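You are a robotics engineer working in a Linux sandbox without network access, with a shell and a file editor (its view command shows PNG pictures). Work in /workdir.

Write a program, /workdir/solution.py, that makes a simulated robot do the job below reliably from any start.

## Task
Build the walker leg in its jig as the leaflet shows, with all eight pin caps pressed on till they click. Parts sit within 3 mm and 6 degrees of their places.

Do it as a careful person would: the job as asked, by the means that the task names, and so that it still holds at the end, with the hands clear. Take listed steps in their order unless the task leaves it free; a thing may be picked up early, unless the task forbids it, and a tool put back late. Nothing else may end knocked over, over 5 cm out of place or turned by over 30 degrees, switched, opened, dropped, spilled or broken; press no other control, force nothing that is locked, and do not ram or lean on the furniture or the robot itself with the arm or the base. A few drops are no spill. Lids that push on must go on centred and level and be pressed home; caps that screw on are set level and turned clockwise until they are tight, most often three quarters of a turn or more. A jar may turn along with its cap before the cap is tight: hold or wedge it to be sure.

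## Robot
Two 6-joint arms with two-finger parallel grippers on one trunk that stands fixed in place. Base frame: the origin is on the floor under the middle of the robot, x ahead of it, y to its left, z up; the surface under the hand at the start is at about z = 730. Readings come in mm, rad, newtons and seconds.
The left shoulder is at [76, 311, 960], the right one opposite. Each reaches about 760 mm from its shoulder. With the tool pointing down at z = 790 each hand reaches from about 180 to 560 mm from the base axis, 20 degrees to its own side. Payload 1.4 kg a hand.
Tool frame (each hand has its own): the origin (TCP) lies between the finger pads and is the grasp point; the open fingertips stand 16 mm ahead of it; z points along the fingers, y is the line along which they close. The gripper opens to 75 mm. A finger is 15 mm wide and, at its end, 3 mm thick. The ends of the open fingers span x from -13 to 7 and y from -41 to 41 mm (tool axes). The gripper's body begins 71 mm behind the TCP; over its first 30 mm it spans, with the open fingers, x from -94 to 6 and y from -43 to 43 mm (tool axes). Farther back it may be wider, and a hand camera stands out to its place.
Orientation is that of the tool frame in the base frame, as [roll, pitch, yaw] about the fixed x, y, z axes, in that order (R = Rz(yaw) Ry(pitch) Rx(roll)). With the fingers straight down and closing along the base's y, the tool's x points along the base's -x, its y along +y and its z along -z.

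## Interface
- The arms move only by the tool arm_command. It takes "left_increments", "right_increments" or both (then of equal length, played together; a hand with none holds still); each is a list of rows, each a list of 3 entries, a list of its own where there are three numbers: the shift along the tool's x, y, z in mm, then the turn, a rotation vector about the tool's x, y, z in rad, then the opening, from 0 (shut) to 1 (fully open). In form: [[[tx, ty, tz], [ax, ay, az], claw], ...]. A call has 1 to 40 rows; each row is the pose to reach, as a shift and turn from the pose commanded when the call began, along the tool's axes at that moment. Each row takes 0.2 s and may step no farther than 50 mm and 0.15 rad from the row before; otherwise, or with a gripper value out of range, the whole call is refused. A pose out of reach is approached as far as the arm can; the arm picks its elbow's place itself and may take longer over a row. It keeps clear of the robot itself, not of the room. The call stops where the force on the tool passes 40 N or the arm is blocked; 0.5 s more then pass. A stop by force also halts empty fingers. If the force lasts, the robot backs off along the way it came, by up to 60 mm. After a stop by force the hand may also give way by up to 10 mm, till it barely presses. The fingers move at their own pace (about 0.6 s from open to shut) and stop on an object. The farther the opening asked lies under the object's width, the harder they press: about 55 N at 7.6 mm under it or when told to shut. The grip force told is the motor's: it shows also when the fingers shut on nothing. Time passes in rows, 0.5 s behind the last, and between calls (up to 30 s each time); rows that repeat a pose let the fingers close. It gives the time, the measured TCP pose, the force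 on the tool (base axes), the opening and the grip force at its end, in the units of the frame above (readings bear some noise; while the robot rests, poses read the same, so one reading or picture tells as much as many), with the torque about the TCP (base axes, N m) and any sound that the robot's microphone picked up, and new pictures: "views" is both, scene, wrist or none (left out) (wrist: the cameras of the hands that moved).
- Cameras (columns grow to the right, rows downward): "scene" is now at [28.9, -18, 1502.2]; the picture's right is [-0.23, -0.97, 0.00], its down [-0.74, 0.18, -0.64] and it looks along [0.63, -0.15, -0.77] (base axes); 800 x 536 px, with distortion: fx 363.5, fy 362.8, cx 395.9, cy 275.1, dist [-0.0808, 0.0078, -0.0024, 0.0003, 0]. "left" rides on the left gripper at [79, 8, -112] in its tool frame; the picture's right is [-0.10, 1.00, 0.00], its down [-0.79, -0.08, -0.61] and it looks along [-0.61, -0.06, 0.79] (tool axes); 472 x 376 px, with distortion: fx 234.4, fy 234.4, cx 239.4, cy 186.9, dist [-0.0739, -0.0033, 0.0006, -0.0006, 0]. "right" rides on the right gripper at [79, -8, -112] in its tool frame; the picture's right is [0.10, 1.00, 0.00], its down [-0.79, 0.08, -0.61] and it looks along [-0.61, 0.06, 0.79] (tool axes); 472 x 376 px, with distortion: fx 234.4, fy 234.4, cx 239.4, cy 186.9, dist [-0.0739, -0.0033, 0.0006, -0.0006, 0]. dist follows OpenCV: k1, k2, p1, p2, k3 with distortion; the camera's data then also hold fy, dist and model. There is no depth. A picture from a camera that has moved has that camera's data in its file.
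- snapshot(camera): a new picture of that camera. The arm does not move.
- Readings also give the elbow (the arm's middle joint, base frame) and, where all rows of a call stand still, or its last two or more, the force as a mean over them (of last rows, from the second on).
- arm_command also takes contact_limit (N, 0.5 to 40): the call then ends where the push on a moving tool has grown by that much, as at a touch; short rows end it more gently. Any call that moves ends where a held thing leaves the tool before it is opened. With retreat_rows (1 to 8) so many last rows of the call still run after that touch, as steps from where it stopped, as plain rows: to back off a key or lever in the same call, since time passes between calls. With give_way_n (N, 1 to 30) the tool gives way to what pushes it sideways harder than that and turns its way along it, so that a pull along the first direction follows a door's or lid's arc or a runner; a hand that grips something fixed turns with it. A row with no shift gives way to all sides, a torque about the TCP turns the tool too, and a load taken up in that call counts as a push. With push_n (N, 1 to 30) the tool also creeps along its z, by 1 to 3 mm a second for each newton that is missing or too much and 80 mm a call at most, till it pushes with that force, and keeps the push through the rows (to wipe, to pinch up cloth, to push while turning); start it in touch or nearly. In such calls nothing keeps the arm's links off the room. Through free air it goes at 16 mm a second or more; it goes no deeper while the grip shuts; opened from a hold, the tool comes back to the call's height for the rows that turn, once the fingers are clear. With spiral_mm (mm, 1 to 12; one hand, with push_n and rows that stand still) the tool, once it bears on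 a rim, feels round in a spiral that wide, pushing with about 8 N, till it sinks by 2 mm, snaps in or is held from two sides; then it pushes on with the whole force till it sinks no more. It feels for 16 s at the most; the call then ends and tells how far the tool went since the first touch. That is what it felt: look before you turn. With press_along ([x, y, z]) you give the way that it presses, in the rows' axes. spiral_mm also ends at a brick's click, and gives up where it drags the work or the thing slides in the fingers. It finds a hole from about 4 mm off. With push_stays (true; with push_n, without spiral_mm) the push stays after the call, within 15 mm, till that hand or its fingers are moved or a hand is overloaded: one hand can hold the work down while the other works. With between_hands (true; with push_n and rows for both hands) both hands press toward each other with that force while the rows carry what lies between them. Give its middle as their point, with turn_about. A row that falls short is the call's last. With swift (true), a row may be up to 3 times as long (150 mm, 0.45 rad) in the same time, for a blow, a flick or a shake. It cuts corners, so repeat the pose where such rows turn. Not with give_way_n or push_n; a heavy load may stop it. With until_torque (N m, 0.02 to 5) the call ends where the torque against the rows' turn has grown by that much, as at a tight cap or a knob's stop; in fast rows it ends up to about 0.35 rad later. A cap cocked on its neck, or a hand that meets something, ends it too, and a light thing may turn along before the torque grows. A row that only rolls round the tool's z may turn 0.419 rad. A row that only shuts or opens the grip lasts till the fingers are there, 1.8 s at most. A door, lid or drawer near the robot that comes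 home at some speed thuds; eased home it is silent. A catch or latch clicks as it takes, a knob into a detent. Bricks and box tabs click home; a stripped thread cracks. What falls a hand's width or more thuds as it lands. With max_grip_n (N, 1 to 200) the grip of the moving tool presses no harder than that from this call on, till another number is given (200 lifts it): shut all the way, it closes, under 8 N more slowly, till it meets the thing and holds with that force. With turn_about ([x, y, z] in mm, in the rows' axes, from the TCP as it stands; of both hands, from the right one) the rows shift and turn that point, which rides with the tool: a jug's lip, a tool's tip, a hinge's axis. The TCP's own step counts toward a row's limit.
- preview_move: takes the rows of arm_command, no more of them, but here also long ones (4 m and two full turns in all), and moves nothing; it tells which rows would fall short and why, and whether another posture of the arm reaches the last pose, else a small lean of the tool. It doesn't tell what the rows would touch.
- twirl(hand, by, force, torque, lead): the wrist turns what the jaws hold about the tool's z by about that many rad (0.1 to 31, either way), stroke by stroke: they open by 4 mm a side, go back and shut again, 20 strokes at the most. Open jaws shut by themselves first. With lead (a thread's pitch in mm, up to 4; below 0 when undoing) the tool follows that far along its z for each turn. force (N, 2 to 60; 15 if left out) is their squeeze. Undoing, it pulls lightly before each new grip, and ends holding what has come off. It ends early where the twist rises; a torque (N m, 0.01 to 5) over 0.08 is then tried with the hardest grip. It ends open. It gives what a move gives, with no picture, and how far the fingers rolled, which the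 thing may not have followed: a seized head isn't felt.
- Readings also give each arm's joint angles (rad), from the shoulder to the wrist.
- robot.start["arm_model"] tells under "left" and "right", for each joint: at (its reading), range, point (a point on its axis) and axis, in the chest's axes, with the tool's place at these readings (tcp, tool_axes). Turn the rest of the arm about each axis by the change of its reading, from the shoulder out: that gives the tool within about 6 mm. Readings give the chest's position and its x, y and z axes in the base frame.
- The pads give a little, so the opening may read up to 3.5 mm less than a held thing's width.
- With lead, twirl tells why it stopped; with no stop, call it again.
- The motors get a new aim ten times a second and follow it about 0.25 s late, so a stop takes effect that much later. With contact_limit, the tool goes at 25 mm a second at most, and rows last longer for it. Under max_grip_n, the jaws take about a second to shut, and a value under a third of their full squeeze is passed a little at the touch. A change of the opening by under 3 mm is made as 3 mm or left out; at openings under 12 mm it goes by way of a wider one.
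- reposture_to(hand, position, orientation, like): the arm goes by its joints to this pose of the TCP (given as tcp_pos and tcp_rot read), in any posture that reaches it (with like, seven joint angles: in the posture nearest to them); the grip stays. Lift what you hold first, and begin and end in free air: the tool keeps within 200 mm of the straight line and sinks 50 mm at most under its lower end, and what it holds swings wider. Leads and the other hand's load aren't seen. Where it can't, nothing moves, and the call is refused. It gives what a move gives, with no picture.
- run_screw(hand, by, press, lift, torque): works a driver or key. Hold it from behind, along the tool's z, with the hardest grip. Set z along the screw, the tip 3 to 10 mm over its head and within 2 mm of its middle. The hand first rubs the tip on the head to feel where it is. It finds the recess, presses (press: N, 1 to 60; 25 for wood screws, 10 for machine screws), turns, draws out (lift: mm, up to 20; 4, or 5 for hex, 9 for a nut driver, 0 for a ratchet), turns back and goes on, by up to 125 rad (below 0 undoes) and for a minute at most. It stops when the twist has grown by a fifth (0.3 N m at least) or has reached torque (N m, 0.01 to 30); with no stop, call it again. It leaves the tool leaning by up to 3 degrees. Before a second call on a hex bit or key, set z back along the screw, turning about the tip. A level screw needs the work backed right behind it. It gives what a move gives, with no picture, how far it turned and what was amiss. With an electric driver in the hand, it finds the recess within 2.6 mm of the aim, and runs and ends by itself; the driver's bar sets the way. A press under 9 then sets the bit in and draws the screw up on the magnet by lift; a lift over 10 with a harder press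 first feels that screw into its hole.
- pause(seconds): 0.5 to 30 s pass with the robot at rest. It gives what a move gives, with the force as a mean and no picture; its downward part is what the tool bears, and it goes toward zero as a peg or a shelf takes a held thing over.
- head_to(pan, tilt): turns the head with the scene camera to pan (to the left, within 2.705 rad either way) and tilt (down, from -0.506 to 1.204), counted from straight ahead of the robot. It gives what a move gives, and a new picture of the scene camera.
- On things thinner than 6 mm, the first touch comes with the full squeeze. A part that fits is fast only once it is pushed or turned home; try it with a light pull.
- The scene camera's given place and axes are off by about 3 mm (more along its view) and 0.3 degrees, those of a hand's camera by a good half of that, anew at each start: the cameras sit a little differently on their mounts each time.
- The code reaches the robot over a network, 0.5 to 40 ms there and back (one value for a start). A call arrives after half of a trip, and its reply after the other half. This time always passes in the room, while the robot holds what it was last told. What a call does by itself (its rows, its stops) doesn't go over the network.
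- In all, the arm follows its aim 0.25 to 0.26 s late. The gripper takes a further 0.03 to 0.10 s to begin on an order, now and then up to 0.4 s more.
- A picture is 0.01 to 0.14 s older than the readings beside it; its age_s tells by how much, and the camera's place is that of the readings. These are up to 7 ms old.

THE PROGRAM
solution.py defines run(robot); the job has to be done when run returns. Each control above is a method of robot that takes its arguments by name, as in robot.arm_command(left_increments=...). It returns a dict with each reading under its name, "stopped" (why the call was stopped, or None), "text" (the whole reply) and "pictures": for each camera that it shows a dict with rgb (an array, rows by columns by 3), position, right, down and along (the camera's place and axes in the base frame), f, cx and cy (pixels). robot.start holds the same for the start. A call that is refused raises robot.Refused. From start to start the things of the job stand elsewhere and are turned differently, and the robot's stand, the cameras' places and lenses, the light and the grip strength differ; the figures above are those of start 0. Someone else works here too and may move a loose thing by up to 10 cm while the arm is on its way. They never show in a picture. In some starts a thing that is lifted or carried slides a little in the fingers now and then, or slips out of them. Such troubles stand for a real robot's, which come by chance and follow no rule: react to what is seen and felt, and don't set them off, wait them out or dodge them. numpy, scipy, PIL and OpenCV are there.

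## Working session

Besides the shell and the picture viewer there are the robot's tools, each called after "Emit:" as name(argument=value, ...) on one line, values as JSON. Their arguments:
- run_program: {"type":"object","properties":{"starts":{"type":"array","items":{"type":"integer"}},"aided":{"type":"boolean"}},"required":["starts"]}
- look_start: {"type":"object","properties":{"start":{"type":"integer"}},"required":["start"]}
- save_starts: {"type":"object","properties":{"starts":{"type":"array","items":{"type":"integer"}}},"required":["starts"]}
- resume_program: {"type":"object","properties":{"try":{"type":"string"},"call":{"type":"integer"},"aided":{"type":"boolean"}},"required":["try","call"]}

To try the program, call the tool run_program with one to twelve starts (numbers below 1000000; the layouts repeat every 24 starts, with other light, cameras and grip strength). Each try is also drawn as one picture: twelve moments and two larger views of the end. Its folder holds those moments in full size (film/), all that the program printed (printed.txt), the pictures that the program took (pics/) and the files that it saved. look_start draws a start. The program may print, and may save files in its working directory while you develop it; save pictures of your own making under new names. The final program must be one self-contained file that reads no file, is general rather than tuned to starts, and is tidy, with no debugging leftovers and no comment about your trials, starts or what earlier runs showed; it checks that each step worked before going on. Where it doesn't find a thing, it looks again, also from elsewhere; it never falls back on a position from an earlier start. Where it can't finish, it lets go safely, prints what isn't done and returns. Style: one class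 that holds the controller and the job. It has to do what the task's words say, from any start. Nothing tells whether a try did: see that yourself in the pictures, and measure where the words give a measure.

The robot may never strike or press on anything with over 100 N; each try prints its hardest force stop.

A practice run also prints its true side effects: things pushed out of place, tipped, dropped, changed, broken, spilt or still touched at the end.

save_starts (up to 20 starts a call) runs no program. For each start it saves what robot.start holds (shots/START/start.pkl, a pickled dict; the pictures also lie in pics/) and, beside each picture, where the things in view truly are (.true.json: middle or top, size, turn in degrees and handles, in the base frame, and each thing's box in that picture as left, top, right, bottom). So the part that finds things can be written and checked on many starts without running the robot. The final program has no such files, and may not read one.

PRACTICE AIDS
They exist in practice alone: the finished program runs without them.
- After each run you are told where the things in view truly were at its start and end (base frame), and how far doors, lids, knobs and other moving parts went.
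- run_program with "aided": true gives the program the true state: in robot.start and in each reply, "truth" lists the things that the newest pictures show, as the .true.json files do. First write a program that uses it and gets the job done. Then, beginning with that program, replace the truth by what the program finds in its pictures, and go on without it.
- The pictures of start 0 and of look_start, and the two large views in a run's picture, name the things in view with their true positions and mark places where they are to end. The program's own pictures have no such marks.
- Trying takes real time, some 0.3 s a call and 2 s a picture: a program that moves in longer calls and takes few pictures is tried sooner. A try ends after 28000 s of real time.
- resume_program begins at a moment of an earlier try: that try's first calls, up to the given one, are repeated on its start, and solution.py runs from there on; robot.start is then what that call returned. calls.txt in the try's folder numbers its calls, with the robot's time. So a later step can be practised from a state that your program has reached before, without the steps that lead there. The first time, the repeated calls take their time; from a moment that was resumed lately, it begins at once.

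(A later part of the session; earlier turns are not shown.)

```bash
cd /workdir && cat src/10_geo.py src/20_shapes.py src/30_vision.py
```

```text
"""Builds the walker leg in its jig: blocks, sole, links and pin caps, in the leaflet's order.

Lengths are in mm, angles in rad. Poses are 4 x 4 matrices in the base frame unless said otherwise.
"""
from types import SimpleNamespace as Record

import cv2
import numpy as np
from scipy.spatial.transform import Rotation

X, Y, Z = np.eye(3)
TABLE, BOARD = 730.0, 742.0
BOARD_SIZE, JIG_SIZE = np.array([700.0, 320.0]), np.array([300.0, 118.0])


# ---------------------------------------------------------------- rigid motions

def rot(v):
    return cv2.Rodrigues(np.asarray(v, float))[0]


def about(axis, angle):
    """Rotations about a coordinate axis (0, 1, 2), for one angle or an array of them."""
    R = np.zeros(np.shape(angle) + (3, 3))
    i, j = (axis + 1) % 3, (axis + 2) % 3
    R[..., axis, axis] = 1
    R[..., i, i] = R[..., j, j] = np.cos(angle)
    R[..., j, i] = np.sin(angle)
    R[..., i, j] = -R[..., j, i]
    return R


def pose(p=(0, 0, 0), R=np.eye(3)):
    T = np.zeros(np.broadcast_shapes(np.shape(p)[:-1], np.shape(R)[:-2]) + (4, 4))
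    T[..., :3, :3], T[..., :3, 3], T[..., 3, 3] = R, p, 1
    return T


def inv(T):
    R = np.swapaxes(T[..., :3, :3], -1, -2)
    return pose(-(R @ T[..., :3, 3:])[..., 0], R)


def apply(T, points):
    """Points (n x 3) moved by one pose or by each of many."""
    return np.asarray(points, float) @ np.swapaxes(T[..., :3, :3], -1, -2) + T[..., None, :3, 3]


def shifted(T, d):
    return pose(T[..., :3, 3] + d, T[..., :3, :3])


def nudged(T, d):
    """T shifted by d[:3] and turned about its own origin by d[3:], both in the outer axes."""
    return pose(T[:3, 3] + d[:3], rot(d[3:]) @ T[:3, :3])


def gap(A, B):
    """The nudge that takes A to B."""
    return np.r_[B[:3, 3] - A[:3, 3], Rotation.from_matrix(B[:3, :3] @ A[:3, :3].T).as_rotvec()]


def norm(v):
    return np.linalg.norm(v, axis=-1)


def unit(v):
    return v / np.maximum(norm(v), 1e-9)[..., None]


def grid(*axes):
    return np.stack(np.meshgrid(*axes, indexing='ij'), -1).reshape(-1, len(axes))


def batches(rows, size):
    return np.array_split(rows, len(rows) // size + 1)


# ---------------------------------------------------------------- the arm

LIMITS = np.array([[-2.583, -1.535, 0.4, -1.535, 0.035, -2.059], [3.019, 2.059, 2.95, 1.535, 3.106, 2.059]])
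WRIST = np.array([-44, 0, -166.3])
UPPER_ARM, FOREARM = 264.0, np.hypot(245, 60)
STICTION = np.array([2.3, 9.0, 7.0, 6.0, 4.5, 3.5]) * 1e-3
STIFFNESS = np.array([80, 80, 80, 11, 12, 12.0])
SHOULDER_PLAY = 2.5e-3
OPEN = 75.0
STRETCHED = 0.8  # with its elbow bent less than this, an arm strays from its readings while it moves


def shoulder(side):
    return np.array([60, 300 * side, 960.0])


def chain(side, q):
    """The tool's pose for six joint angles, and a point on each joint's axis and that axis."""
    q = np.moveaxis(q, -1, 0)
    steps = (((0, 0, 0), 2, -side, q[0]), ((20, 0, 0), 1, 1, q[1]), ((0, 0, UPPER_ARM), 1, 1, q[2] - np.pi / 2),
             ((245, 0, 60), 1, 1, q[3]), ((74, 0, 0), 2, side, q[4] - np.pi / 2), ((0, 0, 0), 0, -side, q[5]))
    p, R, points, axes = shoulder(side), np.eye(3), [], []
    for offset, axis, sense, angle in steps:
        p = p + R @ np.array(offset, float)
        R = R @ about(axis, sense * angle)
        points.append(p)
        axes.append(sense * R[..., axis])
    R = R @ about(1, np.pi / 2)
    return pose(p - R @ WRIST, R), points, axes


def forward(side, q):
    return chain(side, q)[0]


def inverse(side, T):
    """Joint angles for tool poses; where a pose is too far, those of the stretched arm."""
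    w = T[..., :3, 3] + T[..., :3, :3] @ WRIST - shoulder(side)
    heading = np.arctan2(w[..., 1], w[..., 0])
    R = about(2, -heading) @ T[..., :3, :3]
    swing, dip = np.arcsin(np.clip(R[..., 1, 2], -1, 1)), np.arctan2(-R[..., 2, 2], R[..., 0, 2])
    x = np.swapaxes(about(1, dip) @ about(2, swing), -1, -2) @ R[..., :1]
    out, up = norm(w[..., :2]) - 20 - 74 * np.cos(dip), w[..., 2] + 74 * np.sin(dip)
    d = np.clip(np.hypot(out, up), 20, UPPER_ARM + FOREARM - 0.01)
    lift = np.arctan2(out, up) - np.arccos((UPPER_ARM ** 2 + d * d - FOREARM ** 2) / (2 * UPPER_ARM * d))
    bend = np.arccos((d * d - UPPER_ARM ** 2 - FOREARM ** 2) / (2 * UPPER_ARM * FOREARM)) + np.arctan2(60, 245)
    return np.stack([-side * heading, lift, bend, dip - lift - bend + np.pi / 2, np.pi / 2 + side * swing,
                     -side * np.arctan2(x[..., 1, 0], -x[..., 2, 0])], -1)


def gravity(side, q):
    """Rough torque of the arm's weight on each joint, in tens of N m."""
    T, points, axes = chain(side, q)
    centres = [(points[j] + points[j + 1]) / 2 for j in (1, 2, 3)] + [points[4] + 75 * T[:3, 2]]
    loads = list(zip(centres, (13.7, 9.8, 4.4, 9.8), (1, 2, 3, 5)))
    return np.array([sum(w * (a[1] * (c - p)[0] - a[0] * (c - p)[1]) for c, w, last in loads if j <= last)
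                     for j, (p, a) in enumerate(zip(points, axes))]) / 1e4


def leverage(side, q, point):
    """The joints' torques, in N m, for each newton that the tool exerts at a point."""
    _, points, axes = chain(side, q)
    return np.cross(axes, point - np.array(points)) / 1000


def reach_margin(q):
    return np.minimum(q - LIMITS[0], LIMITS[1] - q).min(-1)


def stretch(q):
    """A measure of how far an arm is stretched, of which a row may change one unit."""
    return (np.maximum(STRETCHED + 0.1 - q[..., 2], 0) / 0.1) ** 2


def slant(side, T):
    """A nudge for each mm of height over T that keeps all joints turning one way, so that their friction stays the same."""
    ways = np.c_[np.tile(unit(Z - T[2, 1] * T[:3, 1]), (27, 1)), 1.2e-3 * grid(*[(-1, 0, 1)] * 3)]
    near, far = (inverse(side, np.array([nudged(T, height * way) for way in ways])) for height in (10, 45))
    steady = (np.abs(near - inverse(side, T)) / STICTION).min(1)
    return ways[(steady + 20 * np.minimum(reach_margin(far) - 0.12, 0)).argmax()]


def tool_turn(heading, pitch=0.0, roll=0.0):
    """Fingers down, the camera on the side opposite the heading; pitch leans the fingers toward the heading."""
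    return about(2, heading) @ about(1, -np.asarray(pitch)) @ about(0, roll) @ np.diag([-1.0, 1.0, -1.0])


def trunk_gap(T):
    """Rough room between the hand and the bar that carries the arms."""
    p = apply(T, [(0, 0, 0), (87, 0, -121), (-44, 0, -110), (-94, 0, -70), WRIST])
    return (np.hypot(np.maximum(p[..., 0] - 150, 0), p[..., 2] - 850) - [63, 35, 89, 66, 60]).min(-1)


# What is estimated of each arm: joint offsets, joint sag under weight, the stand, the camera's mount,
# and a rest of error at the tool that holds only near the present posture.
OFFSET, SAG, STAND, MOUNT, REST = slice(0, 6), slice(6, 12), slice(12, 18), slice(18, 24), slice(24, 30)
ERROR_MEAN = np.r_[np.zeros(6), np.radians([0, 0.4, 0.7, 2, 4, 0]), np.zeros(18)]
ERROR_SPREAD = np.r_[np.radians([1.5, 1.5, 1.5, 3, 3, 3, 1e-3, 0.3, 0.4, 1.2, 2, 1e-3]), 7, 7, 5, np.radians([0.7] * 3),
                     [1.3] * 3, np.radians([0.2] * 3), [0.45] * 3, np.radians([0.12] * 3)]


def stand(side, error):
    return nudged(pose(shoulder(side)), error[STAND]) @ pose(-shoulder(side))


def true_tool(side, q, error, load):
    return nudged(stand(side, error) @ forward(side, q + error[OFFSET] + error[SAG] * load), error[REST])


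def joints_for(side, T, error, load=0.0):
    """The joint readings at which the tool truly stands at T."""
    T = pose(T[..., :3, 3] - error[REST][:3], rot(-error[REST][3:]) @ T[..., :3, :3])
    return inverse(side, inv(stand(side, error)) @ T) - error[OFFSET] - error[SAG] * load


# A finger's outline in the tool's x and z, and how thick it is along z.
FINGER = np.array([(7, -71), (7, 16), (-4.5, 16), (-27, -11), (-53, -35), (-75, -48), (-92, -53), (-94, -71)], float)


def thickness(z):
    return np.interp(z, [-71, -60, -9, 6, 16], [28, 27, 6.5, 3.3, 2])


def along(line, step):
    """Points along a polyline, at most a step apart."""
    return np.vstack([np.linspace(a, b, int(norm(b - a) / step) + 2) for a, b in zip(line, line[1:])])


def fingers(width, outline):
    x, z = outline.T
    return np.vstack([np.c_[x, side * (width / 2 + share * thickness(z)), z] for side in (-1, 1) for share in (0, 1)])


FINGER_END = along(np.array([(7, -20), (7, 16), (-4.5, 16), (-27, -11)]), 4)
FINGER_ROOT = np.vstack([along(np.array([(7, -35), (7, -71)]), 18), along(FINGER[3:], 18)[1:]])
HAND_BODY = np.vstack([grid([-94, -69, -44, -19, 6], [-48, -24, 0, 24, 48], [-71]),
                       grid([74], [-20, 0, 20], [-116]), grid([89], [-20, 0, 20], [-106]),
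                       grid([101], [-20, 0, 20], [-122]), grid([30, 55], [0], [-116])])


# ---------------------------------------------------------------- shapes

def circle(x, y, r, n=24):
    a = np.arange(n) * 2 * np.pi / n
    return np.c_[x + 1.004 * r * np.cos(a), y + 1.004 * r * np.sin(a)]


def outline(*corners):
    """A polygon; a corner given with a third number is rounded with that radius."""
    points = []
    for i, corner in enumerate(corners):
        p = np.array(corner[:2], float)
        if len(corner) == 2:
            points.append(p)
            continue
        a, b = unit(corners[i - 1][:2] - p), unit(corners[(i + 1) % len(corners)][:2] - p)
        points += [p + corner[2] * (a * (1 - np.sin(t)) + b * (1 - np.cos(t))) for t in np.linspace(0, np.pi / 2, 6)]
    return np.array(points)


def rounded(x, y, r):
    return outline((-x, -y, r), (x, -y, r), (x, y, r), (-x, y, r))


def chamfered(x, y, c):
    return outline((c - x, -y), (x, -y), (x, y), (c - x, y), (-x, y - c), (-x, c - y))


def shape(prisms, marks=(), step=2.0, tone=0):
    """Edge samples of a body made of prisms (rings, bottom, top, weight) with drawn marks (ring, height).

    The first ring of a prism is its outside, the others are holes. With tone, the top is known to be
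    darker than the floors of the holes and brighter than the walls.
    """
    rows = []

    def edge(a, b, left, right, sharp, weight, tones=(0, 0)):
        length = norm(b - a)
        n = max(1, int(length / step + 0.37))
        rows.extend(np.r_[a + u * (b - a), (b - a) / length, left, right, sharp, weight * min(1, length / n / step), tones]
                    for u in (np.arange(n) + 0.5) / n)

    for rings, bottom, top, weight in prisms:
        for hole, ring in enumerate(rings if weight else ()):
            ends = np.roll(ring, -1, 0)
            normals = np.cross(np.c_[unit(ends - ring), np.zeros(len(ring))], Z)
            for a, b, n, before in zip(ring, ends, normals, np.roll(normals, 1, 0)):
                edge(np.r_[a, top], np.r_[b, top], n, Z, True, weight, (-tone, tone * (hole > 0)))
                edge(np.r_[a, bottom], np.r_[b, bottom], n, -Z, True, weight, (tone, 0))
                edge(np.r_[a, bottom], np.r_[a, top], n, before, n @ before < 0.85, weight)
    for ring, z in marks:
        for a, b in zip(ring, np.roll(ring, -1, 0)):
            edge(np.r_[a, z], np.r_[b, z], Z, Z, True, 1)
    A = np.array(rows)
    walls = [(np.vstack(rings), np.vstack([np.roll(r, -1, 0) for r in rings]), bottom, top) for rings, bottom, top, _ in prisms]
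    corners = [np.vstack([np.c_[rings[0], np.full(len(rings[0]), z)] for z in (bottom, top)]) for rings, bottom, top, _ in prisms]
    return Record(points=A[:, :3], tangents=A[:, 3:6], left=A[:, 6:9], right=A[:, 9:12], sharp=A[:, 12] > 0,
                  weights=A[:, 13], tones=A[:, 14:], walls=walls, corners=corners, hull=np.vstack(corners))


def block(ring, pins, marks=()):
    return shape([([ring], 0, 16, 1)] + [([circle(x, y, 3, 16)], 16, 30.7, 0.4) for x, y in pins], marks)


def link(span):
    a = np.linspace(-np.pi / 2, np.pi / 2, 11)
    end = np.c_[span / 2 + 7 * np.cos(a), 7 * np.sin(a)]
    return shape([([np.vstack([end, -end])] + [circle(x, 0, 3.5, 16)[::-1] for x in (-span / 2, span / 2)], 0, 8, 1)])


# The leg as the leaflet shows it, in the jig's frame.
POCKET_FLOOR, JIG_TOP, BLOCK_TOP, LINK_TOP, PIN_TOP = 13.0, 18.0, 29.0, 37.0, 45.0
SEATS = {'hip': (-102.5, -11), 'knee': (-4, 15), 'foot': (106, 1.5), 'sole': (126, 2)}
PINS = {'hip': [(13.5, -17), (13.5, 17)], 'knee': [(-15, -17), (-15, 17), (15, -17), (15, 17)],
        'foot': [(-9, -29.5), (-9, 4.5)]}
FOOT_POCKET = outline((85.5, -38.5, 3), (125.7, -38.5), (125.7, -40.9), (135.9, -40.9), (135.9, 44.9), (125.7, 44.9),
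                      (125.7, 41.5), (118.7, 41.5), (108.1, 16.5), (85.5, 16.5, 3))
POCKETS = [chamfered(25, 27.5, 9.3) + SEATS['hip'], rounded(26.5, 27.5, 6.7) + SEATS['knee'], FOOT_POCKET]
SHAPES = {
    'board': shape([([rounded(*BOARD_SIZE / 2, 1)], TABLE - BOARD, 0, 1)], step=5),
    'jig': shape([([rounded(150, 59, 6)] + [ring[::-1] for ring in POCKETS], POCKET_FLOOR, JIG_TOP, 1),
                  ([rounded(150, 59, 6)], 0, POCKET_FLOOR, 0)], step=3, tone=1),
    'hip': block(chamfered(24.5, 27, 9), PINS['hip'], [(circle(-9.5, 0, 8), 16)]),
    'knee': block(rounded(26, 27, 6), PINS['knee'], [(circle(0, 0, 8), 16)]),
    'foot': block(outline((-20, -39.5, 3), (20, -39.5, 3), (20, -19.3), (10.6, -23.05), (10.6, -1.95), (20, -5.7),
                          (20, 39.5), (13, 39.5), (2.3, 14.5), (-20, 14.5, 3)), PINS['foot']),
    'sole': shape([([outline((0.4, -42), (9, -42, 2), (9, 42, 2), (0.4, 42), (0.4, -7), (-9, -3), (-9, -23), (0.4, -19))], 0, 16, 1)]),
    'thigh': link(np.hypot(70, 26)),
    'shin': link(np.hypot(86, 26)),
    'cap': shape([([circle(0, 0, 6.8)], 0, 11.3, 1)], step=1.0),
}


# ---------------------------------------------------------------- fitting shapes to pictures

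SIGHT = unit(np.array([-0.36, 0, 0.93]))  # a line of sight that passes the fingers, in the tool's axes


def heightened(rgb):
    """The picture with more contrast between grey and green, for dark parts differ from the board in little else."""
    green = cv2.GaussianBlur(np.float32(rgb) @ np.float32([-0.5, 1, -0.5]), (0, 0), 0.6)
    return rgb + np.clip(green, -6, 26)[..., None] * np.float32([-0.6, 1.2, -0.6])


def make_view(picture):
    """A picture with its camera's data; 'free' marks the pixels that may be used."""
    U, _, V = np.linalg.svd(np.c_[picture['right'], picture['down'], picture['along']])
    rgb = np.ascontiguousarray(picture['rgb'], np.uint8)
    free = np.zeros(rgb.shape[:2], bool)
    free[3:-3, 3:-3] = True
    return Record(rgb=rgb, image=heightened(rgb), free=free, T=pose(picture['position'], U @ V), maps=None,
                  f=np.array([picture['f'], picture.get('fy', picture['f'])]), c=np.array([picture['cx'], picture['cy']]),
                  dist=np.array(picture.get('dist', np.zeros(5)), float))


def project(view, points):
    p = (points - view.T[:3, 3]) @ view.T[:3, :3]
    x, y = np.moveaxis(np.clip(p[..., :2] / np.maximum(p[..., 2:], 1e-3), -5, 5), -1, 0)
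    r = np.minimum(x * x + y * y, 2.2)
    k1, k2, p1, p2, k3 = view.dist
    g = 1 + r * (k1 + r * (k2 + r * k3))
    return np.stack([x * g + 2 * p1 * x * y + p2 * (r + 2 * x * x), y * g + p1 * (r + 2 * y * y) + 2 * p2 * x * y], -1) * view.f + view.c


def rays(view, pixels):
    K = np.array([[view.f[0], 0, view.c[0]], [0, view.f[1], view.c[1]], [0, 0, 1]])
    a = cv2.undistortPoints(np.asarray(pixels, float).reshape(-1, 1, 2), K, view.dist)[:, 0]
    return unit(np.c_[a, np.ones(len(a))]) @ view.T[:3, :3].T


def on_plane(view, pixels, z):
    d = rays(view, pixels)
    return view.T[:3, 3] + d * ((z - view.T[2, 3]) / np.minimum(d[:, 2], -0.02))[:, None]


def at(image, pixels):
    """The image's values at the nearest pixels."""
    u, v = np.moveaxis(np.round(pixels).astype(int), -1, 0)
    return image[np.clip(v, 0, image.shape[0] - 1), np.clip(u, 0, image.shape[1] - 1)]


def fill(image, polygon, value=1):
    cv2.fillPoly(image, [np.round(np.clip(polygon, -4000, 4000) * 16).astype(np.int32)], value, shift=4)


def convex(points):
    return cv2.convexHull(np.asarray(points, np.float32))[:, 0]


def disc(radius):
    return cv2.getStructuringElement(cv2.MORPH_ELLIPSE, (2 * radius + 1, 2 * radius + 1))


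def mask_hand(view, tool, width, margin):
    """Takes the fingers and the gripper's body out of a hand camera's free pixels."""
    mask = np.zeros(view.free.shape, np.uint8)
    for side in (0, 1):
        for (x0, z0), (x1, z1) in zip(FINGER[2:], FINGER[3:]):
            piece = fingers(width, np.array([(7, z0), (x0, z0), (x1, z1), (7, z1)])).reshape(2, -1, 3)[side]
            fill(mask, convex(project(view, apply(tool, piece))))
    fill(mask, convex(project(view, apply(tool, grid([-94, 7], [-66, 0, 66], [-66, -150])))))
    view.free &= cv2.dilate(mask, disc(margin)) == 0


def hidden(body, points, eye):
    """Which of the points the body hides from the eye (all in the body's frame)."""
    far = norm(eye - points)
    D = (eye - points) / far[:, None]
    rise = np.where(np.abs(D[:, 2]) < 1e-6, 1e-6, D[:, 2])
    out = np.zeros(len(points), bool)
    for A, B, bottom, top in body.walls:
        t0, t1 = (bottom + 0.05 - points[:, 2]) / rise, (top - 0.05 - points[:, 2]) / rise
        enter, leave = np.maximum(np.minimum(t0, t1), 0.6), np.minimum(np.maximum(t0, t1), far)
        c = (A.min(0) + A.max(0)) / 2
        miss = np.abs(D[:, 0] * (c[1] - points[:, 1]) - D[:, 1] * (c[0] - points[:, 0]))
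        k = np.flatnonzero((leave > enter) & (miss <= norm(A - c).max() * norm(D[:, :2])) & ~out)
        if not len(k):
            continue
        p, d = points[k, :2], D[k, :2]
        n = np.c_[-d[:, 1], d[:, 0]]
        a, b = (n @ ends.T - (n * p).sum(1)[:, None] for ends in (A, B))
        i, j = np.nonzero((a > 0) != (b > 0))
        crossing = A[j] + (B[j] - A[j]) * (a[i, j] / (a[i, j] - b[i, j]))[:, None]
        t = ((crossing - p[i]) * d[i]).sum(1) / (d[i] ** 2).sum(1)
        before = np.bincount(i, t < enter[k][i], len(k))
        within = np.bincount(i, (t >= enter[k][i]) & (t <= leave[k][i]), len(k))
        out[k] = (before % 2 == 1) | (within > 0)
    return out


def seen_edges(view, bodies, others=()):
    """The edge samples of the bodies, each a (shape, pose), that the camera sees past them and the others."""
    rows = []
    for body, T in bodies:
        to_eye = apply(inv(T), [view.T[:3, 3]]) - body.points
        left, right = (body.left * to_eye).sum(1) > 0, (body.right * to_eye).sum(1) > 0
        k = (left != right) | (left & right & body.sharp)
        rows.append(np.c_[apply(T, body.points[k]), body.tangents[k] @ T[:3, :3].T, body.weights[k],
                          np.where(left[k], body.tones[k, 0], body.tones[k, 1])])
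    edges = np.vstack(rows)
    edges = edges[((edges[:, :3] - view.T[:3, 3]) @ view.T[:3, 2] > 20) & at(view.free, project(view, edges[:, :3]))]
    for body, T in [*bodies, *others]:
        edges = edges[~hidden(body, apply(inv(T), edges[:, :3]), apply(inv(T), [view.T[:3, 3]])[0])]
    return edges


def trace(view, edges, motion):
    """Moved edge samples: their places, pixels, normals in the picture and weights."""
    points = apply(motion, edges[:, :3])
    pixels = project(view, points)
    t = project(view, points + 0.1 * edges[:, 3:6] @ motion[:3, :3].T) - pixels
    return points, pixels, unit(np.c_[-t[:, 1], t[:, 0]]), edges[:, 6] * np.minimum(1, 15 * norm(t))


def find_edges(view, pixels, normals, reach, tones):
    """Offset along the normal and strength of the likeliest edge near each pixel."""
    s = np.arange(-np.ceil(reach) - 2, np.ceil(reach) + 2.1, 0.5)
    line = (pixels[:, None] + s[:, None] * normals[:, None]).astype(np.float32)
    aside = np.c_[normals[:, 1], -normals[:, 0]].astype(np.float32)[:, None]
    profile = sum(cv2.remap(view.image, line + a * aside, None, cv2.INTER_CUBIC, borderMode=cv2.BORDER_REPLICATE) for a in (-1, 0, 1)) / 3
    slope = (profile[:, 3:] + profile[:, 2:-1] / 2 - profile[:, 1:-2] / 2 - profile[:, :-3]) / 1.75
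    g, s = norm(slope), (s[3:] + s[:-3]) / 2
    peak = (g[:, 1:-1] >= g[:, :-2]) & (g[:, 1:-1] > g[:, 2:]) & (slope[:, 1:-1].sum(2) * tones[:, None] >= 0)
    score = peak * np.sqrt(np.maximum(g[:, 1:-1] - 3, 0)) * np.exp(-0.5 * (s[1:-1] / (0.7 * reach)) ** 2)
    i, j = np.arange(len(g)), score.argmax(1) + 1
    offset = s[j] + 0.25 * (g[i, j - 1] - g[i, j + 1]) / np.minimum(g[i, j - 1] - 2 * g[i, j] + g[i, j + 1], -1e-6)
    before, after = profile[i, j - 1].mean(1), profile[i, j + 4].mean(1)
    offset -= 0.35 * (before - after) / (before + after + 1)  # bright areas bleed into dark ones
    found = score[i, j - 1] > 0
    return offset * found, g[i, j] * found


def belief(shift, turn, axes=np.eye(3)):
    """Information on a nudge, from its spreads along and about the given axes."""
    A = np.kron(np.eye(2), axes)
    return A @ np.diag(np.r_[np.broadcast_to(shift, 3), np.broadcast_to(turn, 3)] ** -2.0) @ A.T


FINE, COARSE = (3, 2, 2, 1.5, 1.5), (8, 6, 5, 4, 3, 2, 2, 1.5, 1.5)


def fit(view, bodies, T, prior, reaches=FINE, others=(), start=None):
    """Fits a rigid group of (shape, pose in the group) to the picture's edges, held to T by the prior.

    Gives the pose, the share of its edges that were found there, their number and the information won.
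    """
    expected, T = T, T if start is None else start
    for i, reach in enumerate(reaches):
        if i % 3 == 0:
            edges, back = seen_edges(view, [(body, T @ inner) for body, inner in bodies], others), inv(T)
        if len(edges) < 8:
            return Record(T=T, score=0.0, all_round=0.0, count=0.0, info=prior)
        points, pixels, normals, weights = trace(view, edges, T @ back)
        offset, strength = find_edges(view, pixels, normals, reach, edges[:, 7])
        G = np.stack([((project(view, points + 0.1 * axis) - pixels) * normals).sum(1) * 10 for axis in (X, Y, Z)], 1)
        J = np.c_[G, np.cross(points - T[:3, 3], G)]
        trust, step, pull = weights * strength ** 2 / (strength ** 2 + 150), np.zeros(6), prior @ gap(T, expected)
        for _ in range(3):
            w = trust / (1 + ((offset - J @ step) / (0.25 * reach)) ** 2)
            info = J.T @ (J * w[:, None]) + prior
            step = np.linalg.solve(info, J.T @ (w * offset) + pull)
        T = nudged(T, step)
    hits = trust * np.exp(-0.5 * ((offset - J @ step) / 0.6) ** 2)
    outward = normals * np.sign((normals * (pixels - pixels.mean(0))).sum(1))[:, None]
    side = np.round(np.arctan2(outward[:, 1], outward[:, 0]) * 3 / np.pi).astype(int) % 6
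    evenly = 1 / (np.bincount(side, weights)[side] + 4)
    return Record(T=T, score=hits.sum() / weights.sum(), all_round=hits @ evenly / (weights @ evenly), count=weights.sum(), info=info)


def slide(view, bodies, T, reach):
    """The pose, swung about the camera, whose edges best meet the picture's within so many pixels; and how well."""
    if view.maps is None:
        smooth = cv2.GaussianBlur(view.image, (0, 0), 0.8)
        gx, gy = cv2.Sobel(smooth, -1, 1, 0) / 8, cv2.Sobel(smooth, -1, 0, 1) / 8
        g = [norm(gx * np.cos(a) + gy * np.sin(a)) for a in np.arange(8) * np.pi / 8]
        g = [np.maximum(g[i] - g[i - 4], 0) ** 2 for i in range(8)]
        view.maps = np.pad([cv2.GaussianBlur(np.float32(e / (e + 60) * view.free), (0, 0), 1.0) for e in g], ((0, 0), (60, 60), (60, 60)))
    edges = seen_edges(view, [(body, T @ inner) for body, inner in bodies])
    if len(edges) < 8:
        return T, 0.0
    _, pixels, normals, weights = trace(view, edges, np.eye(4))
    bins = np.round(np.arctan2(normals[:, 1], normals[:, 0]) * 8 / np.pi).astype(int) % 8
    votes = sum(w * view.maps[b, v - reach:v + reach + 1, u - reach:u + reach + 1]
                for b, (u, v), w in zip(bins, pixels.round().astype(int) + 60, weights))
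    middle = np.average(pixels, 0, weights)
    a, b = rays(view, [middle, middle + np.unravel_index(votes.argmax(), votes.shape)[::-1] - reach])
    eye = view.T[:3, 3]
    return pose(eye, rot(np.cross(a, b))) @ pose(-eye) @ T, votes.max() / weights.sum()
```

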